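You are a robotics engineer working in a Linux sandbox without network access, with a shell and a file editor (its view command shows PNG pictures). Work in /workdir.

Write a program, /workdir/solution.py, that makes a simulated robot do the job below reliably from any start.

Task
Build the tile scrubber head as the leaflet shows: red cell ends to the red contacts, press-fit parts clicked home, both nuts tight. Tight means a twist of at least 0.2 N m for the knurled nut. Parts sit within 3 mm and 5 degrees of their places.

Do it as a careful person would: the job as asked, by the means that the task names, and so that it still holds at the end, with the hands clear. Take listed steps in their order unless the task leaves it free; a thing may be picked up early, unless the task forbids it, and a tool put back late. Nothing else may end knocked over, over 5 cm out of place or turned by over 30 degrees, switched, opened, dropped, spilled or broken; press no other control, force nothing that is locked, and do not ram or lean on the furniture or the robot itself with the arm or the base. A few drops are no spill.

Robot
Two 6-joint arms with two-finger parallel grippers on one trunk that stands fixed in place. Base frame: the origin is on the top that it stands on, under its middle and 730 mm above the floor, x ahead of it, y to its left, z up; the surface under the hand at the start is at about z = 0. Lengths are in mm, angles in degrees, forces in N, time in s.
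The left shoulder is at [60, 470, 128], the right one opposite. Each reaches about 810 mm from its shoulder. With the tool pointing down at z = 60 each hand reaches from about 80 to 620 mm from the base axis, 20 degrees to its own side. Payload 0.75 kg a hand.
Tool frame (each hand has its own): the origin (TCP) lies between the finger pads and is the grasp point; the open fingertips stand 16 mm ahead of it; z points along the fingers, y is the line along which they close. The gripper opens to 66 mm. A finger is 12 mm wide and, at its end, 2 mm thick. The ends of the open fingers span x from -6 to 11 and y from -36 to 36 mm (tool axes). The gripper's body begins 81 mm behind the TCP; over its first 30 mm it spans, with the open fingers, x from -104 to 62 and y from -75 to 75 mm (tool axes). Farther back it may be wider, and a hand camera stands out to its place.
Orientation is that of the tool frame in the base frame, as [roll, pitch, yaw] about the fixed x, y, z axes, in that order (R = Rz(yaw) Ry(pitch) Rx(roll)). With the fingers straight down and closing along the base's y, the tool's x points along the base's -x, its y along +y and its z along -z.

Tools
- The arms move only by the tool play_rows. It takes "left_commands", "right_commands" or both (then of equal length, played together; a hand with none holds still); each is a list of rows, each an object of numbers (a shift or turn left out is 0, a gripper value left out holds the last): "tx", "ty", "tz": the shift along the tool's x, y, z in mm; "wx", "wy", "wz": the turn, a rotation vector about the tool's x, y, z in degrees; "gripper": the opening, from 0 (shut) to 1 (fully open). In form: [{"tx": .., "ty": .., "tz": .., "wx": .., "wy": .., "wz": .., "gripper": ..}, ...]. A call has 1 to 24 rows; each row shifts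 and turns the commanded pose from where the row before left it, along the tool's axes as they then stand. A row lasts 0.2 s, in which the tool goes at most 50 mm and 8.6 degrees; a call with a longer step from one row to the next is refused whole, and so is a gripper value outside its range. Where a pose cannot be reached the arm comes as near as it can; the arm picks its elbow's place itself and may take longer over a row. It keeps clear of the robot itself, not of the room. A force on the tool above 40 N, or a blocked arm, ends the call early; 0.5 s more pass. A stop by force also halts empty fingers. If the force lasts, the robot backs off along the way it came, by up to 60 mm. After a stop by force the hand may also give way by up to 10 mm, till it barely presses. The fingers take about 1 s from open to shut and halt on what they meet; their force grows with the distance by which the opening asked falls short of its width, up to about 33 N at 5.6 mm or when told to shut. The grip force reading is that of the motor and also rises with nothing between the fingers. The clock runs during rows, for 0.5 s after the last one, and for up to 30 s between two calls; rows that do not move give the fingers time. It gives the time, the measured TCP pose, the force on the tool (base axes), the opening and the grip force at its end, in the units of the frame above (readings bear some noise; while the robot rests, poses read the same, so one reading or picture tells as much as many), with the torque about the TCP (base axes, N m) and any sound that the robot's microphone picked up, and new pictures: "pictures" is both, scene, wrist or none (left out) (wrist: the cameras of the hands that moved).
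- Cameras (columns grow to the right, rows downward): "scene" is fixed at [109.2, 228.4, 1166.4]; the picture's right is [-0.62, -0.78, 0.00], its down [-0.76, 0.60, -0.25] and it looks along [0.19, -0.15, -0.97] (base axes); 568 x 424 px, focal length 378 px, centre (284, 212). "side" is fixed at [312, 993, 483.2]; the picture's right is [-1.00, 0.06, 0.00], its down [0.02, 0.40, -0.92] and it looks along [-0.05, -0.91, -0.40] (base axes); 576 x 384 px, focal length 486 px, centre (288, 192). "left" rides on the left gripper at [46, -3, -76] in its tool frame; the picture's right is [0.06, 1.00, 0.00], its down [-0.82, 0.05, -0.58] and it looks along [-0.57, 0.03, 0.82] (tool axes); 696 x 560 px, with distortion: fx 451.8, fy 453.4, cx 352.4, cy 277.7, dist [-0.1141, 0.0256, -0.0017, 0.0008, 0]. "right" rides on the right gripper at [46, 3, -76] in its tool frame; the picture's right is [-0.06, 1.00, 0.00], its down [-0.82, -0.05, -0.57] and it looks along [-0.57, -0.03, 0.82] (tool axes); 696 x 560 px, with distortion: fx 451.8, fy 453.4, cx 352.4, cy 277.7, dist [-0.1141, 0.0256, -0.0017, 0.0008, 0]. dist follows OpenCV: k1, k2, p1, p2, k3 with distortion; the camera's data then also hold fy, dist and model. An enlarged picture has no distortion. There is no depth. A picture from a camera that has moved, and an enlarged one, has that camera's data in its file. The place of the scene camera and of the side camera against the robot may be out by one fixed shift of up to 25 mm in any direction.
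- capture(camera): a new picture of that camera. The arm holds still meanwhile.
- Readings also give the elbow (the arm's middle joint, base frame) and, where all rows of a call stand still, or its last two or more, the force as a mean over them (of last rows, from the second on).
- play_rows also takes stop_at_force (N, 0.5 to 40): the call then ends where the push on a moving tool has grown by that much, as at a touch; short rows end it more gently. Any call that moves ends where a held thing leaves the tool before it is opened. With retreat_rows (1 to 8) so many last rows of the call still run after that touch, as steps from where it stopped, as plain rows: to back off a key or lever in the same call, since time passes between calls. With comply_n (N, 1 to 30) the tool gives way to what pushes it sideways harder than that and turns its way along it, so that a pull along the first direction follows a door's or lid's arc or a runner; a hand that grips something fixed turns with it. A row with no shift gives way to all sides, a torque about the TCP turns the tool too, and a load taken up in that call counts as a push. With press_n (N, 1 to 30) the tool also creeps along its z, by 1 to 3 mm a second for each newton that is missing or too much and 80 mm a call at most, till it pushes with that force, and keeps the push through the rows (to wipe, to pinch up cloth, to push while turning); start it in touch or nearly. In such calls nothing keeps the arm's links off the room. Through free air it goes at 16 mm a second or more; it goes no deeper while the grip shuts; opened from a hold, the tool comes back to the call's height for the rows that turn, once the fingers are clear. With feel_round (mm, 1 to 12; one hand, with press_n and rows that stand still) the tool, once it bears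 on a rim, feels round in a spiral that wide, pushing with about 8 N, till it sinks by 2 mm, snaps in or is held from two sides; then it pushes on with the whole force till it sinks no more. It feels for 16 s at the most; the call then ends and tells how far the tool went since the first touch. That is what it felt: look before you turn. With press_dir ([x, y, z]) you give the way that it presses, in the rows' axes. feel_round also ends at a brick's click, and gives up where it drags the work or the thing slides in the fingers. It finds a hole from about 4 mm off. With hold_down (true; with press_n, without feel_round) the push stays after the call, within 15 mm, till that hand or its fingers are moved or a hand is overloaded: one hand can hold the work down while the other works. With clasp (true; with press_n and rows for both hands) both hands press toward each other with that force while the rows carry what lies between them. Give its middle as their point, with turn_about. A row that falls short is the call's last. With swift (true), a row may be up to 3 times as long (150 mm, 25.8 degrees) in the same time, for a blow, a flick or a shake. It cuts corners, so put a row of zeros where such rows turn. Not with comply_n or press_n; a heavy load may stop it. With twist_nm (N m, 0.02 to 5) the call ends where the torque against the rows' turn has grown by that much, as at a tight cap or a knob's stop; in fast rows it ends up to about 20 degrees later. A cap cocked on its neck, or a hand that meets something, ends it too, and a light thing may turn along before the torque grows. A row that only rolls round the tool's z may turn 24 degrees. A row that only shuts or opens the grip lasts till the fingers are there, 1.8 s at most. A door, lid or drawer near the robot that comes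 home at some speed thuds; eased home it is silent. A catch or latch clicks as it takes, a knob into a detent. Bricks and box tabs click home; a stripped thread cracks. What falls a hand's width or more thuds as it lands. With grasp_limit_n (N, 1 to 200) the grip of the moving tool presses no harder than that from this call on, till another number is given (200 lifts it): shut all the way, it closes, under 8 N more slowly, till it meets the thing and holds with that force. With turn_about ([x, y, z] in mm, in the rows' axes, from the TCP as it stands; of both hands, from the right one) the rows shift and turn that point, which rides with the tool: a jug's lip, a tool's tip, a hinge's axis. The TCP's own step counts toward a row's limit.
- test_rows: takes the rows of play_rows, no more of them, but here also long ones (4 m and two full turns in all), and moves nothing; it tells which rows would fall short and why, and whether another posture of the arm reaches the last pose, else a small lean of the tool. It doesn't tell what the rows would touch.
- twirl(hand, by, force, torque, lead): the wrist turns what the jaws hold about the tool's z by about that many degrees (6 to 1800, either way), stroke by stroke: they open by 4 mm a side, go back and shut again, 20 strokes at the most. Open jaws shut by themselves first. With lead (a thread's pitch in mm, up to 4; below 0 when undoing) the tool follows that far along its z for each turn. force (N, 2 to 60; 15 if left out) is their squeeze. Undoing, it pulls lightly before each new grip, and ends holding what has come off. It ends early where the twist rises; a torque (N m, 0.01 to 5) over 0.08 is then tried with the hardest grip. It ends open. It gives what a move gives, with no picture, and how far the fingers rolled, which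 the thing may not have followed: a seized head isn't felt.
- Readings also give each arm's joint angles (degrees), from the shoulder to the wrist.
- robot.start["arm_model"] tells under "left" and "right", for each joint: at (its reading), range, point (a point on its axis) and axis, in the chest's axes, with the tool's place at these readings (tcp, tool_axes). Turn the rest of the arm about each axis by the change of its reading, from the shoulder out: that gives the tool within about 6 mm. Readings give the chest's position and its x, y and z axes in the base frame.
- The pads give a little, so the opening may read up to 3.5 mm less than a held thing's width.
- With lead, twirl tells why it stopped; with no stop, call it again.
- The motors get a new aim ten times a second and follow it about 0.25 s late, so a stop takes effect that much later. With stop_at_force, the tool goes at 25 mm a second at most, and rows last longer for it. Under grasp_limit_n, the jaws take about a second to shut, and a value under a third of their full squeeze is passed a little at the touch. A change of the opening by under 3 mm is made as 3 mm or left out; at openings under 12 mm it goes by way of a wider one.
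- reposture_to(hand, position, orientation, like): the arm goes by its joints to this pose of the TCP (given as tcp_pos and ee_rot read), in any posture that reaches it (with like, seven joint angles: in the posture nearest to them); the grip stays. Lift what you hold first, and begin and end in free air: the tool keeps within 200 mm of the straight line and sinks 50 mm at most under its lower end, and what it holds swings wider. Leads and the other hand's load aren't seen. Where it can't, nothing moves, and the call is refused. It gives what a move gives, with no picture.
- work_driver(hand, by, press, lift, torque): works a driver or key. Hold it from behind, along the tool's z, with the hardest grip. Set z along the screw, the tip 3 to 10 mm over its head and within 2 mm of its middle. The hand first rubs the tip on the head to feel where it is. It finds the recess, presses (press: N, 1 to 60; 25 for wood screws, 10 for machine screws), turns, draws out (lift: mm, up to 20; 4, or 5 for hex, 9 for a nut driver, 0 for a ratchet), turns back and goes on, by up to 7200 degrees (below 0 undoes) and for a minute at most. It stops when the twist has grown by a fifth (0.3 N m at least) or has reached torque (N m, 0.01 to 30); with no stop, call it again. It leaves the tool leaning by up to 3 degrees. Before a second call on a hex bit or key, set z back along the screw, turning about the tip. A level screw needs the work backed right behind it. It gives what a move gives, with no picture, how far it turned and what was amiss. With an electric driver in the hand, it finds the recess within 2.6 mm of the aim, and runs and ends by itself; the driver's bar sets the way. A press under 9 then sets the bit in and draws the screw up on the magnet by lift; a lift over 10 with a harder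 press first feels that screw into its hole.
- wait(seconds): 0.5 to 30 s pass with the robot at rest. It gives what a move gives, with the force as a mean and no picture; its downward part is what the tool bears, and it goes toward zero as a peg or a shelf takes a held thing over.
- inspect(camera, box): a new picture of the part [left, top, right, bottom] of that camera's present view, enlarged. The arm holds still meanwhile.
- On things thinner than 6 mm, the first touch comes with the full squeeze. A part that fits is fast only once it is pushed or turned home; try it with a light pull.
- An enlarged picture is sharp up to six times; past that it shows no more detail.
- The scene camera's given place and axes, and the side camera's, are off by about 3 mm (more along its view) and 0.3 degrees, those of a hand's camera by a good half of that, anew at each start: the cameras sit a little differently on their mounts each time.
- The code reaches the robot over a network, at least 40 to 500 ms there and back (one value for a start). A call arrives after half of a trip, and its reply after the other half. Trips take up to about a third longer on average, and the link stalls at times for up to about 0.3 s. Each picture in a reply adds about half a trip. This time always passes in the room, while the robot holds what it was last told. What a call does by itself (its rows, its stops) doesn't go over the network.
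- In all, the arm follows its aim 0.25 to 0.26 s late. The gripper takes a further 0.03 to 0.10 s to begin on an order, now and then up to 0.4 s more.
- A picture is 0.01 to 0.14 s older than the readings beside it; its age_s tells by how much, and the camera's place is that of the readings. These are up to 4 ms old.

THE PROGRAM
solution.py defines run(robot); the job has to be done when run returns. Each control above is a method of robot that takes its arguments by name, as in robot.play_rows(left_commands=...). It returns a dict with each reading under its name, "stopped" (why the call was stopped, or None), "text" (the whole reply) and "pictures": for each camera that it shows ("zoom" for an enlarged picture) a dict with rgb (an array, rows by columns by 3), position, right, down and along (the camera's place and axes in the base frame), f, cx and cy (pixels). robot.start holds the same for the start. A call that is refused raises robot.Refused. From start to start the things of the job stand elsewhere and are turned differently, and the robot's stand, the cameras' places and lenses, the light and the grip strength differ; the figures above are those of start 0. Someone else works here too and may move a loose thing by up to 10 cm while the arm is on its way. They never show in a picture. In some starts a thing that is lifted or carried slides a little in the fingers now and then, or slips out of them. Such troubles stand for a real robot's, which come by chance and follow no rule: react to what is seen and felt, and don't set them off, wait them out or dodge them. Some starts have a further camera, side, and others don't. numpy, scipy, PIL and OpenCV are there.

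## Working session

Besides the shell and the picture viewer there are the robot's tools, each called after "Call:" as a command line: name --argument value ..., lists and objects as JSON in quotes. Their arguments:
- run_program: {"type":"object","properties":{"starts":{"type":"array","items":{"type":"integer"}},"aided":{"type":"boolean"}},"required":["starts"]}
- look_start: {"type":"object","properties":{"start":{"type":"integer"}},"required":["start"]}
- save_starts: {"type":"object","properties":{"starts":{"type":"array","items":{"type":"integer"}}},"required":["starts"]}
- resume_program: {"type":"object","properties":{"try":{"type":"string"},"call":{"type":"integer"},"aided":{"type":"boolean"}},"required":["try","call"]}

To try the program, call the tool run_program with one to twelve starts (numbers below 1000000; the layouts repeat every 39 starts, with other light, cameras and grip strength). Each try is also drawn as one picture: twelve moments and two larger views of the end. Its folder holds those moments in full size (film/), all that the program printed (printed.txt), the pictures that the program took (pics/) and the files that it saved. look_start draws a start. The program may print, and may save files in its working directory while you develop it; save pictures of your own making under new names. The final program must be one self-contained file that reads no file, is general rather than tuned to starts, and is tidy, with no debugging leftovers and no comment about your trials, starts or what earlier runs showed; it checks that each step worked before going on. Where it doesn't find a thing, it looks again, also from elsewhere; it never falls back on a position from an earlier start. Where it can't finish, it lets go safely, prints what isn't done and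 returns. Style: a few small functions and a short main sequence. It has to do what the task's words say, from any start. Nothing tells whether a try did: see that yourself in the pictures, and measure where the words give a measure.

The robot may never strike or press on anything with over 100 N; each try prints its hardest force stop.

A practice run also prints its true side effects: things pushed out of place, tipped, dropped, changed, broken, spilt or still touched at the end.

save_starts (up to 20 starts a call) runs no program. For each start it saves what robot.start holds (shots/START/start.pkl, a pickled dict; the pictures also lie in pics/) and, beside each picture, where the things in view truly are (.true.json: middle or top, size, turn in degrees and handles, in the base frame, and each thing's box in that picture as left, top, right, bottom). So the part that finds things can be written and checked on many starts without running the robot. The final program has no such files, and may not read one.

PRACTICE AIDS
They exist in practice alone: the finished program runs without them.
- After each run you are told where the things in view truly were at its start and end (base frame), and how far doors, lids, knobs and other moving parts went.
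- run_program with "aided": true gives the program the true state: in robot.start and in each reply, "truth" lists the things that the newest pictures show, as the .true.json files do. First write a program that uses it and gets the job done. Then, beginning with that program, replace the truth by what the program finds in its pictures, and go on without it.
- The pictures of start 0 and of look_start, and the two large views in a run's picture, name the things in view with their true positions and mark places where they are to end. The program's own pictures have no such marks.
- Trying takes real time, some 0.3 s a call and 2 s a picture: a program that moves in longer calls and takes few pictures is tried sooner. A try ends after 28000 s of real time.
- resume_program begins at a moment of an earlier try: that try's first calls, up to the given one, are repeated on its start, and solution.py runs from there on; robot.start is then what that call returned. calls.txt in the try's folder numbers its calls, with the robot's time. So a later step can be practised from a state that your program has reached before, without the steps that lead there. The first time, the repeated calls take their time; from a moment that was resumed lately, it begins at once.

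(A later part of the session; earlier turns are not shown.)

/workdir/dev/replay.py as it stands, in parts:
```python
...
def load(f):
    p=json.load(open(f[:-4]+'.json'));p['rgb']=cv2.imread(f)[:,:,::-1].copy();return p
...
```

Call:
run_program --starts '[15,18,5,7,3,1]' --aided true

```text
start 15: the program ran to its end; ended at 585 s after 259 calls; force stops 0; side effects: none; picture: runs/017_start15/film.png
truly, at the start (base frame, mm): sole plate middle [295.0, 301.0, 29.0], turned 179.0 degrees; idler gear middle [455.0, 340.0, 25.0], turned -90.0 degrees; drive gear middle [458.0, 180.0, 42.0], turned -90.0 degrees; driving disc middle [325.0, -210.0, 25.0], turned -90.0 degrees; brush ring middle [475.0, -210.0, 32.0], turned -90.0 degrees; idler gear middle [409.0, 463.0, 19.0], turned -13.0 degrees; drive gear middle [458.0, 263.0, 42.0], turned -90.0 degrees; driving disc middle [229.0, -370.0, 24.0], turned -52.0 degrees; brush ring middle [514.0, -383.0, 32.0], turned -54.0 degrees; motor middle [338.0, 435.0, 31.0], turned -85.0 degrees; pinion middle [561.0, 473.0, 8.0], turned -18.0 degrees; control module middle [525.0, -65.0, 30.0], turned -90.0 degrees; fuse middle [533.0, 34.0, 24.0], turned 100.0 degrees; battery cell middle [272.0, 65.0, 30.0], turned -90.0 degrees; knurled nut middle [320.0, 164.0, 24.0], turned -151.0 degrees; brush lock middle [532.0, 185.0, 25.0], turned -90.0 degrees
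truly, at the end (base frame, mm): sole plate middle [395.0, 6.0, 86.0], turned 89.0 degrees; idler gear middle [455.0, 340.0, 25.0], turned -90.0 degrees; drive gear middle [394.0, 66.0, 84.0], turned 125.0 degrees; driving disc middle [325.0, -210.0, 25.0], turned -90.0 degrees; brush ring middle [475.0, -210.0, 32.0], turned -90.0 degrees; idler gear middle [409.0, 464.0, 18.0], turned -13.0 degrees; drive gear middle [394.0, -54.0, 84.0], turned 43.0 degrees; driving disc middle [228.0, -370.0, 23.0], turned -52.0 degrees; brush ring middle [514.0, -383.0, 32.0], turned -54.0 degrees; motor middle [338.0, 432.0, 31.0], turned -93.0 degrees; pinion middle [561.0, 473.0, 8.0], turned -18.0 degrees; control module middle [525.0, -65.0, 30.0], turned -90.0 degrees; fuse middle [533.0, 35.0, 24.0], turned 100.0 degrees; battery cell middle [272.0, 65.0, 30.0], turned -90.0 degrees; knurled nut middle [338.0, 6.0, 87.0], turned 46.0 degrees; brush lock middle [532.0, 185.0, 25.0], turned -90.0 degrees
All parts are fitted and both nuts are tight.

start 18: the program ran to its end; ended at 679 s after 275 calls; force stops 2, the hardest at 40 N; side effects: none; picture: runs/017_start18/film.png
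truly, at the start (base frame, mm): sole plate middle [274.0, 363.0, 29.0], turned 44.0 degrees; idler gear middle [495.0, 463.0, 18.0], turned -65.0 degrees; drive gear middle [460.0, 190.0, 42.0], turned -163.0 degrees; driving disc middle [339.0, -227.0, 25.0], turned 7.0 degrees; brush ring middle [475.0, -210.0, 32.0], turned -90.0 degrees; idler gear middle [455.0, 408.0, 25.0], turned -90.0 degrees; drive gear middle [458.0, 263.0, 42.0], turned -90.0 degrees; driving disc middle [317.0, -376.0, 25.0], turned -106.0 degrees; brush ring middle [501.0, -391.0, 32.0], turned -54.0 degrees; motor middle [554.0, 357.0, 31.0], turned -11.0 degrees; pinion middle [543.0, 432.0, 25.0], turned -69.0 degrees; control module middle [525.0, -65.0, 30.0], turned -90.0 degrees; fuse middle [529.0, 36.0, 24.0], turned -145.0 degrees; battery cell middle [272.0, 65.0, 30.0], turned -90.0 degrees; knurled nut middle [265.0, 142.0, 24.0], turned -90.0 degrees; brush lock middle [532.0, 185.0, 25.0], turned -90.0 degrees
truly, at the end (base frame, mm): sole plate middle [395.0, 6.0, 87.0], turned -90.0 degrees; idler gear middle [495.0, 464.0, 18.0], turned -66.0 degrees; drive gear middle [394.0, 65.0, 84.0], turned -110.0 degrees; driving disc middle [339.0, -227.0, 25.0], turned 7.0 degrees; brush ring middle [475.0, -210.0, 32.0], turned -90.0 degrees; idler gear middle [455.0, 408.0, 25.0], turned -90.0 degrees; drive gear middle [395.0, -55.0, 84.0], turned 44.0 degrees; driving disc middle [317.0, -376.0, 25.0], turned -106.0 degrees; brush ring middle [501.0, -391.0, 32.0], turned -54.0 degrees; motor middle [554.0, 355.0, 31.0], turned -89.0 degrees; pinion middle [543.0, 432.0, 25.0], turned -69.0 degrees; control module middle [525.0, -65.0, 30.0], turned -90.0 degrees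; fuse middle [529.0, 37.0, 24.0], turned -145.0 degrees; battery cell middle [272.0, 65.0, 30.0], turned -90.0 degrees; knurled nut middle [338.0, 5.0, 87.0], turned 84.0 degrees; brush lock middle [532.0, 185.0, 25.0], turned -90.0 degrees
Setback: stopped in row 5 (left hand): the force on the tool passed its limit at 40 N (the readings are from after the stop); the commanded pose is now the measured one
Setback: stopped in row 14 (left hand): the force on the tool passed its limit at 40 N (the readings are from after the stop); the commanded pose is now the measured one
Setback: the part does not go into its seat
Setback: the fingers slipped off the nut
All parts are fitted and both nuts are tight.

start 5: the program ran to its end; ended at 609 s after 262 calls; force stops 0; side effects: none; picture: runs/017_start5/film.png
truly, at the start (base frame, mm): sole plate middle [313.0, 320.0, 29.0], turned 94.0 degrees; idler gear middle [455.0, 340.0, 25.0], turned -90.0 degrees; drive gear middle [458.0, 180.0, 42.0], turned -90.0 degrees; driving disc middle [325.0, -210.0, 25.0], turned -90.0 degrees; brush ring middle [475.0, -210.0, 32.0], turned -90.0 degrees; idler gear middle [468.0, 440.0, 25.0], turned -152.0 degrees; drive gear middle [458.0, 263.0, 42.0], turned -90.0 degrees; driving disc middle [307.0, -396.0, 25.0], turned -139.0 degrees; brush ring middle [506.0, -353.0, 32.0], turned -3.0 degrees; motor middle [557.0, 349.0, 31.0], turned 107.0 degrees; pinion middle [534.0, 406.0, 25.0], turned -36.0 degrees; control module middle [525.0, -65.0, 30.0], turned -90.0 degrees; fuse middle [538.0, -23.0, 24.0], turned 137.0 degrees; battery cell middle [272.0, 65.0, 30.0], turned -90.0 degrees; knurled nut middle [265.0, 142.0, 24.0], turned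 -90.0 degrees; brush lock middle [532.0, 185.0, 25.0], turned -90.0 degrees
truly, at the end (base frame, mm): sole plate middle [395.0, 7.0, 86.0], turned -90.0 degrees; idler gear middle [455.0, 340.0, 25.0], turned -90.0 degrees; drive gear middle [395.0, 66.0, 84.0], turned -151.0 degrees; driving disc middle [325.0, -210.0, 25.0], turned -90.0 degrees; brush ring middle [475.0, -210.0, 32.0], turned -90.0 degrees; idler gear middle [468.0, 440.0, 25.0], turned -152.0 degrees; drive gear middle [396.0, -54.0, 84.0], turned 28.0 degrees; driving disc middle [307.0, -396.0, 25.0], turned -139.0 degrees; brush ring middle [506.0, -353.0, 32.0], turned -3.0 degrees; motor middle [557.0, 352.0, 31.0], turned 107.0 degrees; pinion middle [534.0, 406.0, 25.0], turned -36.0 degrees; control module middle [525.0, -65.0, 30.0], turned -90.0 degrees; fuse middle [538.0, -23.0, 24.0], turned 137.0 degrees; battery cell middle [272.0, 65.0, 30.0], turned -90.0 degrees; knurled nut middle [452.0, 6.0, 87.0], turned 147.0 degrees; brush lock middle [532.0, 185.0, 25.0], turned -90.0 degrees
All parts are fitted and both nuts are tight.

start 7: the program ran to its end; ended at 679 s after 255 calls; force stops 0; side effects: none; picture: runs/017_start7/film.png
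truly, at the start (base frame, mm): sole plate middle [253.0, 317.0, 29.0], turned -164.0 degrees; idler gear middle [315.0, 138.0, 25.0], turned 15.0 degrees; drive gear middle [455.0, 145.0, 42.0], turned 72.0 degrees; driving disc middle [325.0, -260.0, 25.0], turned -90.0 degrees; brush ring middle [475.0, -260.0, 32.0], turned -90.0 degrees; idler gear middle [455.0, 358.0, 25.0], turned -90.0 degrees; drive gear middle [543.0, 425.0, 34.0], turned -171.0 degrees; driving disc middle [261.0, -440.0, 25.0], turned -22.0 degrees; brush ring middle [530.0, -413.0, 32.0], turned 77.0 degrees; motor middle [499.0, 281.0, 31.0], turned -126.0 degrees; pinion middle [413.0, 376.0, 25.0], turned -13.0 degrees; control module middle [535.0, -96.0, 30.0], turned -173.0 degrees; fuse middle [525.0, 25.0, 30.0], turned -90.0 degrees; battery cell middle [272.0, 15.0, 30.0], turned -90.0 degrees; knurled nut middle [222.0, 137.0, 13.0], turned -90.0 degrees; brush lock middle [532.0, 135.0, 25.0], turned -90.0 degrees
truly, at the end (base frame, mm): sole plate middle [394.0, -45.0, 86.0], turned 90.0 degrees; idler gear middle [315.0, 138.0, 25.0], turned 15.0 degrees; drive gear middle [394.0, 14.0, 84.0], turned 36.0 degrees; driving disc middle [325.0, -260.0, 25.0], turned -90.0 degrees; brush ring middle [475.0, -260.0, 32.0], turned -90.0 degrees; idler gear middle [455.0, 358.0, 25.0], turned -90.0 degrees; drive gear middle [394.0, -106.0, 84.0], turned 40.0 degrees; driving disc middle [261.0, -440.0, 25.0], turned -22.0 degrees; brush ring middle [530.0, -413.0, 32.0], turned 77.0 degrees; motor middle [497.0, 278.0, 31.0], turned -122.0 degrees; pinion middle [413.0, 376.0, 25.0], turned -13.0 degrees; control module middle [535.0, -96.0, 30.0], turned -173.0 degrees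; fuse middle [525.0, 25.0, 30.0], turned -90.0 degrees; battery cell middle [272.0, 15.0, 30.0], turned -90.0 degrees; knurled nut middle [450.0, -46.0, 87.0], turned -21.0 degrees; brush lock middle [532.0, 135.0, 25.0], turned -90.0 degrees
All parts are fitted and both nuts are tight.

start 3: the program ran to its end; ended at 708 s after 320 calls; force stops 0; side effects: none; picture: runs/017_start3/film.png
truly, at the start (base frame, mm): sole plate middle [247.0, 332.0, 29.0], turned -100.0 degrees; idler gear middle [455.0, 340.0, 25.0], turned -90.0 degrees; drive gear middle [458.0, 180.0, 42.0], turned -90.0 degrees; driving disc middle [325.0, -210.0, 25.0], turned -90.0 degrees; brush ring middle [475.0, -210.0, 32.0], turned -90.0 degrees; idler gear middle [450.0, 447.0, 25.0], turned -136.0 degrees; drive gear middle [458.0, 263.0, 42.0], turned -90.0 degrees; driving disc middle [348.0, -357.0, 25.0], turned 0.0 degrees; brush ring middle [507.0, -349.0, 32.0], turned -113.0 degrees; motor middle [544.0, 339.0, 31.0], turned 155.0 degrees; pinion middle [547.0, 378.0, 25.0], turned 5.0 degrees; control module middle [525.0, -65.0, 30.0], turned -90.0 degrees; fuse middle [529.0, -18.0, 24.0], turned -144.0 degrees; battery cell middle [272.0, 65.0, 30.0], turned -90.0 degrees; knurled nut middle [289.0, 156.0, 24.0], turned 56.0 degrees; brush lock middle [532.0, 185.0, 25.0], turned -90.0 degrees
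truly, at the end (base frame, mm): sole plate middle [395.0, 6.0, 86.0], turned 90.0 degrees; idler gear middle [455.0, 340.0, 25.0], turned -90.0 degrees; drive gear middle [395.0, 66.0, 84.0], turned -93.0 degrees; driving disc middle [325.0, -210.0, 25.0], turned -90.0 degrees; brush ring middle [475.0, -210.0, 32.0], turned -90.0 degrees; idler gear middle [450.0, 447.0, 25.0], turned -136.0 degrees; drive gear middle [394.0, -54.0, 84.0], turned 43.0 degrees; driving disc middle [348.0, -357.0, 25.0], turned 0.0 degrees; brush ring middle [507.0, -349.0, 32.0], turned -113.0 degrees; motor middle [543.0, 337.0, 31.0], turned -131.0 degrees; pinion middle [547.0, 378.0, 25.0], turned 5.0 degrees; control module middle [525.0, -65.0, 30.0], turned -90.0 degrees; fuse middle [529.0, -17.0, 24.0], turned -144.0 degrees; battery cell middle [273.0, 65.0, 30.0], turned -90.0 degrees; knurled nut middle [339.0, 6.0, 87.0], turned -56.0 degrees; brush lock middle [532.0, 185.0, 25.0], turned -90.0 degrees
Setback: the part slipped out of the fingers
All parts are fitted and both nuts are tight.

start 1: the program ran to its end; ended at 233 s after 86 calls; force stops 3, the hardest at 40 N; side effects: none; picture: runs/017_start1/film.png
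truly, at the start (base frame, mm): sole plate middle [266.0, 326.0, 29.0], turned 60.0 degrees; idler gear middle [455.0, 269.0, 25.0], turned -91.0 degrees; drive gear middle [458.0, 130.0, 42.0], turned -90.0 degrees; driving disc middle [352.0, -261.0, 25.0], turned -179.0 degrees; brush ring middle [475.0, -260.0, 32.0], turned -90.0 degrees; idler gear middle [430.0, 388.0, 25.0], turned 51.0 degrees; drive gear middle [458.0, 213.0, 42.0], turned -90.0 degrees; driving disc middle [242.0, -448.0, 25.0], turned 111.0 degrees; brush ring middle [499.0, -502.0, 30.0], turned 129.0 degrees; motor middle [525.0, 290.0, 40.0], turned -90.0 degrees; pinion middle [514.0, 380.0, 25.0], turned 48.0 degrees; control module middle [525.0, -115.0, 30.0], turned -90.0 degrees; fuse middle [531.0, -27.0, 24.0], turned -163.0 degrees; battery cell middle [272.0, 15.0, 30.0], turned -90.0 degrees; knurled nut middle [182.0, 96.0, 7.0], turned -171.0 degrees; brush lock middle [532.0, 135.0, 25.0], turned -90.0 degrees
truly, at the end (base frame, mm): sole plate middle [266.0, 326.0, 29.0], turned 60.0 degrees; idler gear middle [455.0, 269.0, 25.0], turned -91.0 degrees; drive gear middle [458.0, 130.0, 42.0], turned -90.0 degrees; driving disc middle [352.0, -261.0, 25.0], turned -179.0 degrees; brush ring middle [475.0, -260.0, 32.0], turned -90.0 degrees; idler gear middle [430.0, 388.0, 25.0], turned 51.0 degrees; drive gear middle [458.0, 213.0, 42.0], turned -90.0 degrees; driving disc middle [242.0, -448.0, 25.0], turned 111.0 degrees; brush ring middle [499.0, -503.0, 30.0], turned 129.0 degrees; motor middle [421.0, -26.0, 46.0], turned -45.0 degrees; pinion middle [421.0, -26.0, 66.0], turned 21.0 degrees; control module middle [525.0, -115.0, 30.0], turned -90.0 degrees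; fuse middle [531.0, -27.0, 24.0], turned -163.0 degrees; battery cell middle [272.0, 15.0, 30.0], turned -90.0 degrees; knurled nut middle [182.0, 96.0, 7.0], turned -171.0 degrees; brush lock middle [532.0, 135.0, 25.0], turned -90.0 degrees
All parts are fitted and both nuts are tight.
```

```bash
cd /workdir && for s in 15 18 5 7 3 1; do echo "== $s"; awk '/ PART /{p=$4" "$5} /SETBACK/{if($0!~/in dip/)print p": "$0}' runs/017_start$s/trace.txt | cut -c1-150; tail -1 runs/017_start$s/trace.txt | cut -c1-220; done
```

```text
== 15
 259  585.3 END cpu 86 wall 4405 [[[-0.24, -2.58, -0.79, -0.03, -0.13, -0.38], [-0.03, -0.2, 0.0, 0.2, 0.22, 0.01]], [[-0.2, -2.37, -0.77, -0.15, -0.1, -0.12], [0.19, -0.67, 0.02, 0.25, 0.24, 0.23]]]
== 18
12 knurled:  179  438.9 SETBACK in wiggle stopped in row 5 (left hand): the force on the tool passed its limit at 40 N (the readings
12 knurled:  194  484.4 SETBACK in wiggle stopped in row 14 (left hand): the force on the tool passed its limit at 40 N (the reading
12 knurled:  241  607.7 SETBACK in enter the part does not go into its seat
12 knurled:  258  663.3 SETBACK in tighten the fingers slipped off the nut
 275  675.8 END cpu 155 wall 5253 [[[-0.06, -2.28, -0.59, -0.13, -0.29, -0.24], [0.12, 0.32, 0.01, 0.15, 0.12, 0.2]], [[-0.18, -2.36, -0.77, -0.22, -0.25, -0.23], [0.15, -0.22, 0.02, 0.19, 0.36, 0.12]]]
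== 5
 262  608.6 END cpu 87 wall 5279 [[[-0.08, -2.39, -0.75, -0.06, -0.31, -0.18], [0.18, -0.07, 0.18, 0.15, 0.03, 0.12]], [[-0.2, -2.13, -0.74, -0.15, -0.11, -0.12], [0.17, -0.39, -0.0, 0.21, 0.2, 0.14]]]
== 7
 255  678.4 END cpu 89 wall 5538 [[[-0.17, -2.39, -0.91, -0.43, 0.06, -0.13], [0.22, -0.16, 0.07, 0.06, 0.2, 0.2]], [[-0.15, -2.51, -0.77, -0.05, -0.39, -0.29], [0.17, -0.32, 0.18, 0.08, 0.15, 0.12]]]
== 3
12 knurled:  173  431.4 SETBACK in let_go the part slipped out of the fingers
 320  708.4 END cpu 112 wall 5702 [[[-0.14, -2.32, -0.77, -0.14, -0.18, -0.06], [0.25, -0.22, 0.17, 0.32, 0.23, 0.26]], [[-0.19, -2.26, -0.78, -0.35, -0.19, -0.14], [0.09, -0.38, -0.01, 0.09, 0.34, 0.06]]]
== 1
  86  233.1 END cpu 45 wall 1246 [[[-0.14, -2.49, -0.71, -0.01, -0.35, -0.16], [0.07, -0.36, 0.09, 0.16, 0.17, 0.04]], [[-0.13, -2.22, -0.72, -0.16, -0.08, -0.17], [0.21, -0.37, 0.05, 0.1, 0.16, 0.15]]]
```

```bash
cd /workdir && awk '/PART 12/{p=1} p' runs/017_start18/trace.txt | grep -v "register\|hold s" | cut -c1-150 | sed -n 1,150p
```

```text
 163  395.8 PART 12 knurled nut cpu 83
 164  400.8   sight knurled nut True T m2.19 s0.71 tilt 0 [-157.2 -140.3    6.9] moved [-1.1  0.6 -0.1] turned 0 arm [ 0.1 -0.5  2.7 -0.3 -0.1  0. ]
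 164  400.8  grip left w26 tooltilt 15 q [72. 55. 40.  4. 72. -4.]
 165  404.1   sight knurled nut True  m2.13 s0.65 tilt 0 [-156.5 -139.9    7. ] moved [0.7 0.4 0.1] turned 0 arm [-0.  -0.2  0.9 -0.1  0.   0. ]
 166  405.5   fingers 36 -> 36.0 tip [-156.  -141.5   12.8]
 168  408.6   stroke from [ 0.1  0.2 -3.8] to [-0.6  0.7 -1.5] [ 0.5  0.  -0. ]
 169  409.7   fingers 0 -> 24.1 tip [-157.4 -139.     3.1]
 170  412.4   let go None w24.1
 170  412.4   flipped e22 
 170  412.4  place SEAT tooltilt 14 q [49. 46. 43.  1. 78.  5.]
 171  416.7   off [-2.2  4.6  8. ]
 172  419.5   stroke from [-2.3  4.8  3. ] to [-1.5  1.7 -7.3] [ 0.1 -0.4  0.2]
 172  419.5   off [-1.4  1.8 -2.7]
 173  422.2   stroke from [-1.5  1.9 -7.7] to [-1.5  1.  -3.3] [0.5 0.1 0.2]
 173  422.2   off [-1.4  1.   1.4]
 174  425.2   stroke from [-1.6  1.2 -3.6] to [ 0.7 -1.  -2.2] [-0.6 -0.3  0.2]
 174  425.2   off [ 0.4 -1.   2.5]
 174  425.2  lined up h 2.5
 175  428.1   dip 9.4 push 2 went [-0.1  0.2 -5.8] F [-1.4  2.1  5.5]
 175  428.1   off [ 0.2 -0.8 -3.6]
 176  430.0   off [ 0.3 -1.   3.2]
 177  434.5   wiggle
 177  434.5   off [ 0.2 -1.4  2.8]
 178  436.6   off [ 0.2 -1.5  2.7]
 179  438.9 STOPPED stopped in row 5 (left hand): the force on the tool passed its limit at 40 N (the readings
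 179  438.9 SETBACK in wiggle stopped in row 5 (left hand): the force on the tool passed its limit at 40 N (the readings
 180  441.5   let go None w24.1
 184  450.8 PART 12 knurled nut cpu 91
 184  450.8  place SEAT tooltilt 14 q [49. 46. 42.  2. 79.  5.]
 186  458.4   off [1.6 2.1 8.6]
 187  461.3   stroke from [1.5 2.3 3.6] to [ 1.6  1.4 -0.8] [ 0.5  0.4 -0.2]
 187  461.3   off [1.6 1.4 4.4]
 188  464.2   stroke from [ 1.5  1.7 -0.7] to [-0.7  1.  -3.1] [0.5 0.6 0.1]
 188  464.2   off [-0.5  0.9  2. ]
 188  464.2  lined up h 2.0
 189  467.1   dip 8.9 push 2 went [-0.5 -0.1 -3.9] F [-1.4  1.9  8.4]
 189  467.1   off [-1.1  0.9 -2.1]
 190  471.6   wiggle
 190  471.6   off [-0.3 -0.8 -3.4]
 191  473.7   off [-0.2 -1.   3.4]
 192  478.2   wiggle
 192  478.2   off [-0.2 -0.9  3.5]
 193  480.2   off [-0.1 -1.   3.3]
 194  484.4 STOPPED stopped in row 14 (left hand): the force on the tool passed its limit at 40 N (the reading
 194  484.4 SETBACK in wiggle stopped in row 14 (left hand): the force on the tool passed its limit at 40 N (the reading
 195  487.1   let go None w24.1
 203  508.4   let go 38 w38.0
 216  514.1 survey origin [395.4   6.1  17. ] missing [] inside [] scene moved [ 1.   0.9 -0.   0.  -0.  -0. ]
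 216  514.1 PART 12 knurled nut cpu 119
 218  544.7   sight knurled nut True T m2.22 s0.71 tilt 0 [-159.4 -138.6    6.9] moved [-1.1  0.9 -0.1] turned 0 arm [ 0.1 -0.4  2.6 -0.3 -0.1  0. ]
 218  544.7  grip left w26 tooltilt 15 q [73. 54. 42.  1. 71.  6.]
 219  547.8   sight knurled nut True  m2.14 s0.67 tilt 0 [-158.4 -138.6    7. ] moved [1.  0.  0.1] turned -0 arm [ 0.1 -0.2  1.  -0.1 -0.  -0. ]
 220  549.2   fingers 36 -> 36.0 tip [-158.1 -138.5   18. ]
 222  552.4   stroke from [ 0.1  1.4 -2.6] to [-0.3  1.7 -2.5] [0.5 0.5 0. ]
 223  554.3   stroke from [-0.3  1.7 -2.5] to [-0.5  2.  -3.8] [ 0.5  0.2 -0.1]
 224  556.2   stroke from [-0.5  2.  -3.8] to [-0.2  0.5 -3.2] [-0.1 -0.1 -0.3]
 225  557.3   fingers 0 -> 24.4 tip [-158.4 -138.5    2. ]
 226  559.8   let go None w24.4
 226  559.8   flipped e21 
 226  559.8  place SEAT tooltilt 14 q [49. 46. 43.  1. 78.  5.]
 227  564.1   off [-0.3  2.8  9.2]
 228  567.1   stroke from [-0.5  3.   4.2] to [ 0.   0.3 -2.1] [ 0.8  0.6 -0.1]
 228  567.1   off [0.1 0.6 3. ]
 228  567.1  lined up h 3.0
 229  569.9   dip 9.9 push 2 went [ 0.5  0.  -5. ] F [-7.6  9.1  2.7]
 229  569.9   off [ 0.2  0.4 -2.3]
 230  574.4   wiggle
 230  574.4   off [ 0.7  1.  -2.2]
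 231  577.2   let go None w24.4
 232  579.3   off [0.5 0.7 5.7]
 232  579.3  lined up h 5.7
 233  582.8   dip 12.6 push 2 went [-1.   1.5 -7.9] F [-11.3  12.5   2.4]
 233  582.8   off [-1.   2.3 -2.3]
 234  587.2   wiggle
 234  587.2   off [ 1.2  1.  -2.7]
 235  590.0   let go None w24.4
 236  592.3   off [ 1.4  0.4 17.1]
 237  594.9   stroke from [ 1.3  0.6 12. ] to [-1.1  1.4 -0.7] [ 1.3  0.6 -0.3]
 237  594.9   off [-1.4  1.2  4.5]
 238  597.7   stroke from [-1.6  1.5 -0.6] to [ 0.2  1.  -2.4] [ 0.9  0.7 -0. ]
 238  597.7   off [1.  0.9 2.2]
 238  597.7  lined up h 2.2
 239  600.4   dip 9.1 push 2 went [ 0.2  0.3 -4.7] F [ 8.2 -8.7 13.5]
 239  600.4   off [ 0.9  1.2 -2.6]
 240  604.9   wiggle
 240  604.9   off [ 0.4  1.5 -2.5]
 241  607.7   let go None w24.4
 241  607.7 SETBACK in enter the part does not go into its seat
 242  610.3   let go None w24.4
 246  619.5 PART 12 knurled nut cpu 130
 246  619.5  place SEAT tooltilt 14 q [49. 46. 42.  1. 79.  5.]
 248  627.5   off [ 1.5  0.8 11.7]
 249  630.4   stroke from [1.4 0.9 6.7] to [-1.8 -0.6  0.2] [-0.  -0.1 -0.1]
 249  630.4   off [-1.8 -0.4  5.3]
 250  633.3   stroke from [-1.9 -0.2  0.2] to [-1.  -0.2 -4.5] [ 0.4  0.2 -0.1]
 250  633.3   off [-1.1 -0.5  0.3]
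 250  633.3  lined up h 0.3
 251  635.9   dip 7.2 push 2 went [ 0.3 -0.8 -3.5] F [-16.1  19.6  -2.3]
 251  635.9   off [-0.9 -1.2 -3.2]
 252  640.5   wiggle
 252  640.5   off [ 0.2 -1.7 -8.3]
 253  644.1   let go 31 w31.3
 253  644.1   SEEN s0.71 e71 [ 0.3 -1.4 -2.   0.3  0.5 -0. ]
 254  650.3   SEEN s0.69 e51 [ 0.  -0.8 -1.7 -0.1 -0.2 -0. ]
 255  652.6   stroke from [ 1.1 -1.7 24.6] to [ 0.5 -0.8 13.8] [-0.9 -0.9 -0.3]
 256  654.1   stroke from [ 0.5 -0.8 13.8] to [ 0.5 -0.7 13. ] [-0.6 -0.7 -0.4]
 257  655.6   stroke from [ 0.5 -0.7 13. ] to [-0.4 -0.2 -0.7] [ 0.3  0.4 -0. ]
 258  663.3   roll 180 J6 -89.4 tip [63.4  1.4 70.2] w13.9 M 0.07 F [12.6, -11.7, 9.9] 10.6
 258  663.3 SETBACK in tighten the fingers slipped off the nut
 258  663.3 GAVE UP
 259  666.8   let go 22 w21.8
 275  675.8 survey origin [395.4   6.1  17. ] missing [] inside [] scene moved [-0.5 -1.1 -0.   0.   0.   0.3]
 275  675.8 END cpu 155 wall 5253 [[[-0.06, -2.28, -0.59, -0.13, -0.29, -0.24], [0.12, 0.32, 0.01, 0.15, 0.12, 0.2]], [[-0.18, -2.36, -0.77, -0.22, -0
```

```bash
cd /workdir && cat > tmp/t14.py <<'E'
import pickle,sys
for s in sys.argv[1:]:
    L=pickle.load(open(f'/workdir/runs/{s}/log.pkl','rb'));last=None
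    for i,(n,k,r) in enumerate(L['calls']):
        for t in r.get('truth') or []:
            if t['name'].startswith('sole') :
                d={a:b for a,b in t.items() if a not in('box','name','handles')}
                key=str({a:b for a,b in d.items() if 'box' not in a})
                if key!=last and t.get('middle',[0,0,0])[2]<90 and abs(t['middle'][0]-395)<5: print(s,i+1,key[:200])
                last=key
E
python3 tmp/t14.py 017_start18 | head -12; python3 tmp/t14.py 017_start15 017_start5 017_start3 017_start7 | awk '{a[$1]=$0} END{for(k in a)print a[k]}'; for s in 15 18 5 7 3; do echo "== $s"; grep "SEEN\|PART 1[012]" runs/017_start$s/trace.txt | awk '/PART/{print; n=0; next} n++<3' | cut -c1-110; done
```

```text
== 15
  41  120.4   SEEN s0.58 e97 [-0.1 -0.1  0.3  0.2 -0.3 -0. ]
  52  150.3   SEEN s0.75 e94 [-0.3  0.   1.   0.1 -0.   0. ]
  52  150.3 PART 10 sole plate cpu 35
  82  217.6   SEEN s0.61 e112 [-0.7  1.7  2.1  0.1 -0.6  0.1]
  82  217.6 PART 11 knurled nut cpu 62
  97  257.9   SEEN s0.77 e68 [ 0.3  0.2 -1.2 -0.6 -0.3 -0. ]
  99  264.9   SEEN s0.73 e69 [ 0.6  1.1 -1.4 -0.   0.3 -0. ]
 102  273.4   SEEN s0.72 e69 [ 0.3  0.7 -1.3 -0.1  0.4 -0. ]
 168  383.0 PART 12 knurled nut cpu 75
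 185  433.1   SEEN s0.79 e55 [-0.1  0.9  0.5 -1.  -1.7 -0. ]
 189  454.5   SEEN s0.69 e65 [ 0.4 -0.5  0.2 -0.4  0.2  0. ]
 192  463.1   SEEN s0.67 e65 [ 0.3  0.4 -1.  -1.   0.2 -0. ]
== 18
  38  118.6   SEEN s0.60 e104 [-0.2  0.1  0.6  0.2 -0.1  0. ]
  52  154.9   SEEN s0.77 e93 [ 0.  -0.2  0.5 -0.1 -0.1 -0. ]
  52  154.9 PART 10 sole plate cpu 42
  83  228.0   SEEN s0.64 e98 [-0.9  1.6  0.2 -0.1 -0.9  0.4]
  83  228.0 PART 11 knurled nut cpu 68
  95  263.8   SEEN s0.76 e67 [ 0.2 -0.9 -1.8  0.4 -0.4 -0. ]
  97  272.2   SEEN s0.74 e67 [ 0.6 -0.2 -0.8 -0.4 -0.5 -0. ]
 100  281.3   SEEN s0.72 e67 [ 0.2 -0.3 -0.9 -0.4  0.2 -0. ]
 163  395.8 PART 12 knurled nut cpu 83
 184  450.8 PART 12 knurled nut cpu 91
 216  514.1 PART 12 knurled nut cpu 119
 246  619.5 PART 12 knurled nut cpu 130
 253  644.1   SEEN s0.71 e71 [ 0.3 -1.4 -2.   0.3  0.5 -0. ]
 254  650.3   SEEN s0.69 e51 [ 0.  -0.8 -1.7 -0.1 -0.2 -0. ]
== 5
  33  113.5   SEEN s0.69 e116 [-0.3  0.4 -0.8  0.1 -0.3  0. ]
  49  157.0   SEEN s0.82 e107 [-0.   0.3  0.2 -0.3  0.2  0. ]
  49  157.0 PART 10 sole plate cpu 42
  75  230.9   SEEN s0.67 e119 [-0.5  1.2  0.4  0.3 -0.2 -0.1]
  75  230.9 PART 11 knurled nut cpu 67
  87  272.0   SEEN s0.74 e62 [-0.4 -0.7 -0.9 -0.5  0.2 -0. ]
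  88  276.9   SEEN s0.72 e61 [-0.2 -0.8 -0.8 -0.   0.5  0. ]
  91  285.5   SEEN s0.67 e59 [-0.  -0.6 -1.2  0.4  0.4  0. ]
 155  402.5 PART 12 knurled nut cpu 76
 168  446.4   SEEN s0.75 e74 [ 0.8 -0.5 -0.5 -0.2  0.1 -0. ]
 169  452.3   SEEN s0.74 e60 [ 1.1 -0.6 -0.8 -0.6 -0.2  0. ]
 172  461.0   SEEN s0.72 e73 [ 0.7 -0.7 -0.3 -1.1 -0.6  0. ]
== 7
  36  129.2   SEEN s0.64 e113 [-0.2  0.2  0.1 -0.2 -0.3 -0. ]
  51  176.2   SEEN s0.63 e140 [ 0.3 -0.1  0.4  0.4  0.1 -0. ]
  51  176.2 PART 10 sole plate cpu 41
  88  261.7   SEEN s0.68 e118 [-1.4  1.2  1.1  0.5 -0.3  0.2]
  88  261.7 PART 11 knurled nut cpu 67
 101  306.4   SEEN s0.74 e65 [ 1.  -0.9 -1.3 -0.4 -0.5  0. ]
 103  316.0   SEEN s0.71 e65 [ 0.1 -0.3 -1.   0.3  0.9 -0. ]
 106  326.0   SEEN s0.69 e65 [ 0.4 -0.5 -1.   0.3  0.7 -0. ]
 172  462.9 PART 12 knurled nut cpu 78
 186  512.9   SEEN s0.85 e61 [ 1.1 -0.2  0.3 -0.1 -2.2  0. ]
 188  524.4   SEEN s0.74 e69 [ 0.4  0.   0.2  0.5  0.2 -0. ]
 191  534.7   SEEN s0.68 e63 [ 0.3 -0.1 -0.7  0.6  0.   0. ]
== 3
  37  114.1   SEEN s0.59 e101 [ 0.1  0.4  0.3  0.2 -0.1 -0. ]
  50  148.0   SEEN s0.75 e98 [-0.3 -0.  -0.1 -0.2 -0.2  0. ]
  50  148.0 PART 10 sole plate cpu 41
  81  220.5   SEEN s0.65 e121 [-0.6  0.2  1.5  0.3 -0.4  0.1]
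  81  220.5 PART 11 knurled nut cpu 66
  90  246.8   SEEN s0.78 e71 [-0.3  0.1 -0.6  0.1  0.2  0. ]
  92  256.1   SEEN s0.74 e68 [-0.  -0.1 -0.5 -0.2 -0.  -0. ]
  95  264.4   SEEN s0.73 e69 [ 0.2 -0.5 -0.7 -0.5 -0.1 -0. ]
 153  373.3 PART 12 knurled nut cpu 75
 190  448.0 PART 12 knurled nut cpu 99
 204  513.2   SEEN s0.83 e61 [-0.6 -0.6  1.   0.6 -0.3 -0. ]
 207  527.7   SEEN s0.74 e64 [-0.2 -1.1 -0.  -1.4 -1.3 -0. ]
 210  536.4   SEEN s0.69 e69 [ 0.3  0.4 -1.3 -0.8 -0.6 -0. ]Traceback (most recent call last):
  File "/workdir/tmp/t14.py", line 9, in <module>
    if key!=last and t.get('middle',[0,0,0])[2]<90 and abs(t['middle'][0]-395)<5: print(s,i+1,key[:200])
                                                           ~^^^^^^^^^^
KeyError: 'middle'
Traceback (most recent call last):
  File "/workdir/tmp/t14.py", line 9, in <module>
    if key!=last and t.get('middle',[0,0,0])[2]<90 and abs(t['middle'][0]-395)<5: print(s,i+1,key[:200])
                                                           ~^^^^^^^^^^
KeyError: 'middle'
```

```bash
cd /workdir && python3 dev/ev.py 017:18:229,252,253,254 && sed -n 1,60p src/d_parts.py | cut -c1-200
```

```text
# ---------------------------------------------------------------- the parts, in the housing's frame
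# The world's origin is the middle of the housing's underside, on the board's top.

TABLE, DECK = -17.0, 27.2
RIM, BOSS = DECK + 31.45, DECK + 15.1
SOLE, SHAFT_TOP, THREAD = RIM + 0.4, BOSS + 50, 6.0
IDLER_PINS, DRIVE_PINS, STUDS = [(0, 18), (0, -18)], [(0, 60), (0, -60)], [(-56, 0), (56, 0)]
CRADLES, WELL, FUSE_SOCKET, MODULE_SOCKET = [(-43, 55), (-43, -55)], (26.9, 18), (44, 78.05), (44, -55)


def box(*spans):
    return list(itertools.product(*spans))


def housing_shape():
    shape, inside = Shape(2.5), rectangle((137.8, 231.9))
    shape.outline(inside, RIM).outline(inside, DECK).ring(14.1, DECK, WELL)
    shape.solid(box((-69, 69), (-116, 116), (0, DECK))).solid(np.vstack([circle(13, x, (29.5, 0), 12)[:, ::-1] for x in (73, 107.5)]))
    for k in (-1, 1):
        shape.line([k * 72.8, -110, RIM], [k * 72.8, 110, RIM]).line([-64, k * 119.8, RIM], [64, k * 119.8, RIM])
        shape.solid(box((k * 68.9, k * 72.8), (-119.8, 119.8), (0, RIM)))
        shape.solid(box((-72.8, 72.8), (k * 115.95, k * 119.8), (0, RIM)))
    for at in IDLER_PINS + DRIVE_PINS:
        shape.turned([(6.26, DECK, 1), (6.26, BOSS, 1), (2.88, BOSS, 1), (2.88, BOSS + 11.8, 0), (1.84, BOSS + 13, 1)], at)
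    for at in STUDS:
        shape.turned([(6.95, DECK, 1), (6.95, RIM + 0.4, 1), (3.1, RIM + 0.4, 1), (3.1, RIM + 16.1, 0), (2, RIM + 17.3, 1)], at)
    for x, y in CRADLES:
        shape.block((10.55, 50.9), DECK, DECK + 2.4, (x, y), foot=0)
        for k in (-1, 1):
            shape.block((15.6, 3.75), DECK, DECK + 16.6, (x, y + k * 35.2))
            for across in (-10.9, 10.9):
                shape.block((2.7, 5.5), DECK, DECK + 12.95, (x + across, y + k * 24))
    for at, outer, inner in ((FUSE_SOCKET, (17.75, 23.7), (10.4, 16.75)), (MODULE_SOCKET, (25.7, 37.7), (18.45, 30.8))):
        shape.block(outer, DECK, DECK + 9.25, at).outline(rectangle(inner, at), DECK + 9.25)
    return shape


def plug_shape(body, foot):
    sole = rectangle(np.subtract(foot, 3.6))
    shape = Shape(1.0).block(body, 10, 26).block(foot, 1.8, 9.99).outline(sole, 0, 0.5)
    return shape.solid(np.vstack([np.c_[sole, np.zeros(4)], np.c_[rectangle(foot), np.full(4, 1.8)]]))


def gear_shapes(teeth, root, tip, z0, z1, hub, bore=0.0, mouth=0.0):
    """The shape with its teeth, a rough one with a smooth rim, and one with only the edges that stay as it spins."""
    middle = (root + tip) / 2
    rough = Shape(1.5).turned([(middle, z0, 1), (middle, z1, 1)])
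    shapes = Shape(1.0).gear(teeth, root, tip, z0, z1), rough, Shape(1.5).solid(rough.solids[0])
    for shape in shapes:
        shape.turned(hub)
        if bore:
            shape.ring(bore, max(z1, hub[-1][1]) + 0.01).ring(mouth, -0.01)
    return shapes


def ring_shape():
    shape = Shape(2.5).ring(54.4, 0).ring(54.4, 8.5, weight=0.5).ring(20.55, 8.51).ring(20.55, 0)
    shape.ring(31.9, 29, weight=0.4).ring(53.9, 29, weight=0.4)
    return shape.hoop(20.55, 54.4, 0, 8.5).hoop(32.2, 53.6, 8.5, 28.8)
```

View /workdir/tmp/a.png

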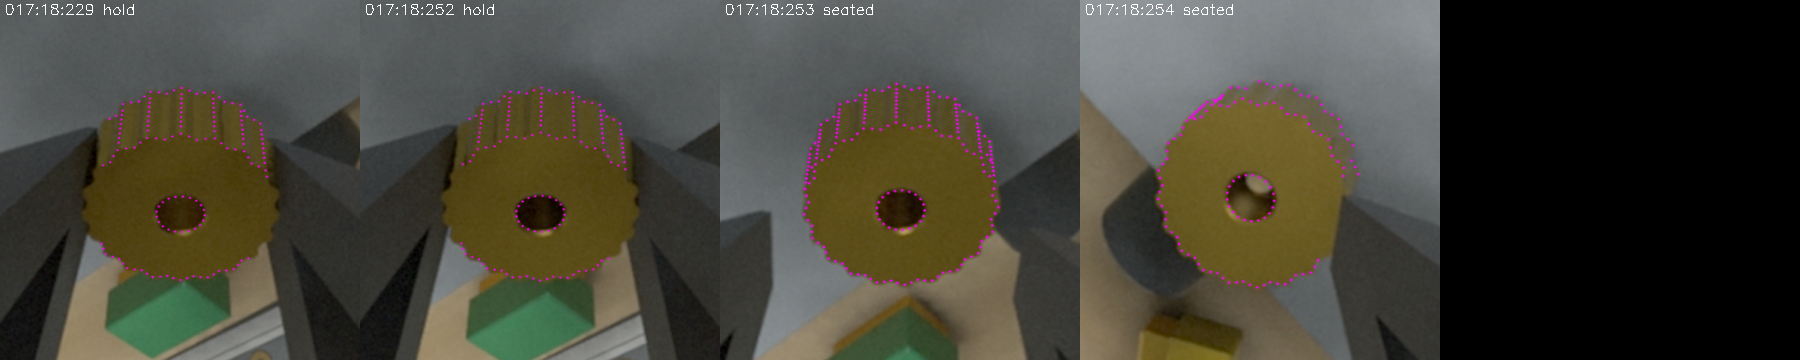

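```bash
cd /workdir && python3 - <<'E'
import pickle
L=pickle.load(open('/workdir/runs/017_start18/log.pkl','rb'))
r=[c[2] for c in L['calls'] if c[2].get('truth')]
for t in r[-1]['truth'][:20]:
    if 'plate' in str(t) or 'nut' in str(t): print(str(t)[:400])
E
sed -n 108,133p src/d_parts.py | cut -c1-200; cat dev/ev.py | cut -c1-200 | head -50
```

```text
{'name': 'sole plate', 'centre': [395.0, 6.0, 87.0], 'size': [240.0, 146.0, 23.0], 'yaw': -90.0, 'tilt': 0, 'foot_top_z': [75.0, 98.0]}
{'name': 'knurled nut', 'centre': [338.0, 5.0, 87.0], 'size': [26.0, 26.0, 14.0], 'yaw': 84.0, 'tilt': 0, 'foot_top_z': [80.0, 94.0]}
        return pose @ handle.pose @ frame((handle.low + handle.high) * UP, rx(180)) @ inv(handle.pose)


STANDS, LIES, HEADS = (0, 0), (90, 0), (180, 0)
HOUSING = housing_shape()
FUSE = Kind("fuse", plug_shape((19.8, 13.8), (15.8, 9.5)), dict(yellow=1),
            [Handle(14, 10, 26), Handle(20, 10, 26, 0.8, CROSSWISE), Handle(26, -6, 6, 2, ENDWISE)], [STANDS, (90, 90), LIES, HEADS], boxy=True)
MODULE = Kind("control module", plug_shape((33.8, 21.8), (29.7, 17.6)), dict(green=1),
              [Handle(22, 10, 26), Handle(34, 10, 26, 0.8, CROSSWISE), Handle(26, -6, 6, 2, ENDWISE)], [STANDS, (90, 90), LIES, HEADS], boxy=True)
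MOTOR = Kind("motor", Shape(1.0).turned([(11.9, 0, 0.5), (14, 2, 0.5), (14, 31.1, 1), (13.7, 31.1, 0), (13.7, 32.9, 0.5),
                                         (13.4, 33.9, 0.5), (2, 33.9, 0.5), (2, 45, 1)]),
             dict(dark=1, grey=1, white=1, table=0, board=-0.7, teal=-0.5), [Handle(28, 2, 32)], [STANDS, LIES])
CELL = Kind("cell", Shape(1.0).turned([(8.15, 0, 0.5), (9, 1, 0.5), (9, 52.9, 1), (9, 64.4, 0.5), (8.15, 65.4, 0.5)]),
            dict(blue=1, red=1), [Handle(18, 26.2, 39.2)], [LIES])
RED_END = np.array(box((-3, 0, 3), (-3, 0, 3), (56, 59, 62)))
IDLER = Kind("idler gear", gear_shapes(24, 17.1, 19.3, 0, 7.2, [(8.05, 7.2, 0.5), (8.05, 14.9, 1)], 3.28, 4.24), dict(white=1, grey=0.6, dark=0.3),
             [Handle(16, 7.2, 14.9), Handle(35, 0, 7.2, 0.8)], [STANDS, LIES, HEADS], teeth=24)
PINION = Kind("pinion", gear_shapes(12, 8.15, 9.95, 0, 8.3, [(6.45, 8.3, 0.5), (6.45, 16.1, 1)], 2.3, 3), dict(yellow=1),
              [Handle(16.6, 0, 8.3), Handle(12.9, 8.3, 16.1, 2)], [STANDS, LIES, HEADS], teeth=12)
DRIVE = Kind("drive gear", gear_shapes(32, 23.25, 25.33, 0, 7, [(6.17, 7, 0.5), (6.17, 48.1, 0.7), (4.3, 50.1, 0.7)]), dict(orange=1),
             [Handle(12.3, 7, 48)], [STANDS, (114, 0)], teeth=32)
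PLATE = Kind("sole plate", plate_shape(), dict(grey=1), [Handle(6, 4, 23)], [STANDS], boxy=True)
BUSHES = Shape().turned([(14, 0, 0), (14, 7, 0)], DRIVE_PINS[0]).turned([(14, 0, 0), (14, 7, 0)], DRIVE_PINS[1])
BUSHES.solid(box((-15, 15), (-5, 5), (0, 24)))
NUT = Kind("knurled nut", gear_shapes(20, 12.7, 13.45, 4.1, 14.1, [(7.6, 0, 1), (7.6, 4.1, 0.5)], 3.3, 4.4), dict(yellow=1),
           [Handle(25.8, 4.1, 14)], [STANDS, LIES, HEADS], teeth=20)
exec(open('/workdir/dev/lib.py').read())
import json
KINDS={k.name:k for g in KIN for k in g}
class Run:
    def __init__(s,name):
        s.dir='/workdir/runs/%s_start%s'%tuple(name.split(':'));L=pickle.load(open(s.dir+'/log.pkl','rb'));s.__dict__.update(L)
    def pic(s,call,cam):
        p=dict(s.calls[call-1][2]['pictures'][cam]);k=sum(cam in c[2]['pictures'] for c in s.calls[:call-1])
        f=sorted((int(f.split('/')[-1].split('_')[0]),f) for f in glob.glob('%s/pics/*_%s.png'%(s.dir,cam)) if '/000_' not in f)[k][1];p['rgb']=cv2.imread(f)[:,:,::-1].copy();return p
    def view(s,e):
        scr=[(sh,e['tool']@frame((0,k*e['width']/2,0)),1.2) for sh,k in zip(FINGERS,(-1,1))]
        v=View(s.pic(e['call'],e['hand']),e['tool']@s.mounts[e['hand']] if e['tag']!='sight' else e['pose'],scr,e['board']);return v
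    def assembly(s,e): return Group([(HOUSING,np.eye(4))]+[(KINDS[n].rough,p) for n,p in e['fitted']])
    def true_origin(s):
        c=[t for t in s.truth if t['name']=='battery cell'][0]['centre'];return np.array([round((c[0]+123-45)/50)*50+45,round((c[1]-60-5)/50)*50+5,17.])
    def true(s,e,name,near):
        T=[t for t in s.calls[e['call']-1][2].get('truth',[]) if t['name']==name]
        if not T: return None
        t=dict(min(T,key=lambda t:norm(np.array(t['centre'])-s.true_origin()-near)));t['at']=np.array(t['centre'])-s.true_origin();return t
def crop(v,im,point,half,k):
    x,y=(v.pixels(point)*k).astype(int);h=int(half*k);im=np.pad(im,((2000,2000),(2000,2000),(0,0)));x,y=np.clip([x,y],-1000,2400)+2000
    return im[y-h:y+h,x-h:x+h].copy()
def show(specs,cols=4,size=400,tags=('sight','hold','seated'),full=False):
    ims=[]
    for spec in specs:
        name,calls=spec.rsplit(':',1);R=Run(name)
        for c in map(int,calls.split(',')):
            E=[e for e in R.events if e['call']==c and e['tag'] in tags] or [e for e in R.events if e['call']==c]
            if not E: continue
            e=E[-1];v=R.view(e);items=[(KINDS[n].shape,p) for n,p in e['items']]
            im=draw(v,items+([(R.assembly(e),np.eye(4),(0,255,0))] if e['tag']!='sight' and full else []),k=2)
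            if items and not full:
                K=KINDS[e['items'][0][0]];m=apply(items[0][1],K.middle);im=crop(v,im,m,min(280,1.7*K.radius*v.scale_at(m)),2)
            im=cv2.resize(im,(size,size if not full else size*560//696),interpolation=cv2.INTER_AREA);cv2.putText(im,'%s:%d %s'%(name,c,e['tag']),(4,14),0,.5,(255,255,255));ims.append(im)
    sheet(ims,cols)
if __name__=='__main__':
    a=[x for x in sys.argv[1:] if x!='full'];show(a,*((3,620) if 'full' in sys.argv else (5,360)),full='full' in sys.argv)
```

```bash
cd /workdir && python3 dev/ev.py 017:18:228,252,253,254 017:15:184,185 full; sed -n 61,75p src/d_parts.py | cut -c1-200; awk '$1>=226 && $1<=254' runs/017_start18/trace.txt | grep "register" | cut -c1-120 | head -30
```

```text
def plate_shape():
    shape = Shape(2.5).block((146, 240), 0, 4, foot=0.3).block((26.4, 5.9), 4, 23, foot=0.7)
    for at in DRIVE_PINS:
        shape.turned([(11.9, 4, 0.5), (11.9, 6.6, 1)], at).ring(7.15, 6.61, at)
    for at in STUDS:
        shape.ring(4.1, 4.01, at)
    return shape


def attitudes(most_tilt, step, spins):
    """Rotations that cover all directions of an axis up to a tilt, with these spins about the axis."""
    found = []
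    for tilt in np.arange(0, most_tilt + 1, step):
        count = max(1, round(360 / step * math.sin(math.radians(tilt))))
 227  564.1   register True s0.52 e66 [ 0.6  0.7 -1.9  0.3  0.  -0. ]
 228  567.1   register True s0.53 e59 [-0.   0.4 -0.1  0.1 -0.  -0. ]
 229  569.9   register True s0.53 e54 [-0.4 -0.1 -0.2  0.   0.  -0.1]
 230  574.4   register True s0.53 e58 [ 0.3  0.1 -0.3  0.1 -0.1 -0. ]
 232  579.3   register True s0.54 e65 [ 0.5  0.5 -0.9  0.2 -0.  -0. ]
 233  582.8   register True s0.53 e61 [-0.3 -0.1 -0.2  0.   0.   0. ]
 234  587.2   register True s0.54 e61 [ 0.2  0.2 -0.   0.  -0.   0. ]
 236  592.3   register True s0.52 e78 [ 0.5  0.6 -1.   0.2 -0.   0. ]
 237  594.9   register True s0.53 e66 [-0.4  0.1 -0.   0.   0.1 -0. ]
 238  597.7   register True s0.53 e61 [ 0.4  0.4 -0.1  0.1 -0.1  0. ]
 239  600.4   register True s0.53 e60 [-0.2 -0.1 -0.1  0.  -0.  -0. ]
 240  604.9   register True s0.54 e58 [ 0.1  0.1 -0.3  0.1 -0.  -0.1]
 248  627.5   register True s0.48 e67 [ 0.5  1.  -1.8  0.3  0.1 -0. ]
 249  630.4   register True s0.52 e62 [-0.1  0.2 -0.   0.  -0.  -0. ]
 250  633.3   register True s0.53 e62 [-0.2 -0.  -0.2  0.1 -0.  -0. ]
 251  635.9   register True s0.53 e57 [-0.1 -0.  -0.1  0.  -0.   0. ]
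 252  640.5   register True s0.52 e49 [-0.1 -0.3 -0.1  0.1 -0.1 -0.1]
 253  644.1   register True s0.54 e89 [ 0.3  0.6 -0.7  0.2  0.   0.1]
 254  650.3   register True s0.70 e60 [-0.   0.4 -0.8  0.2  0.  -0.1]
```

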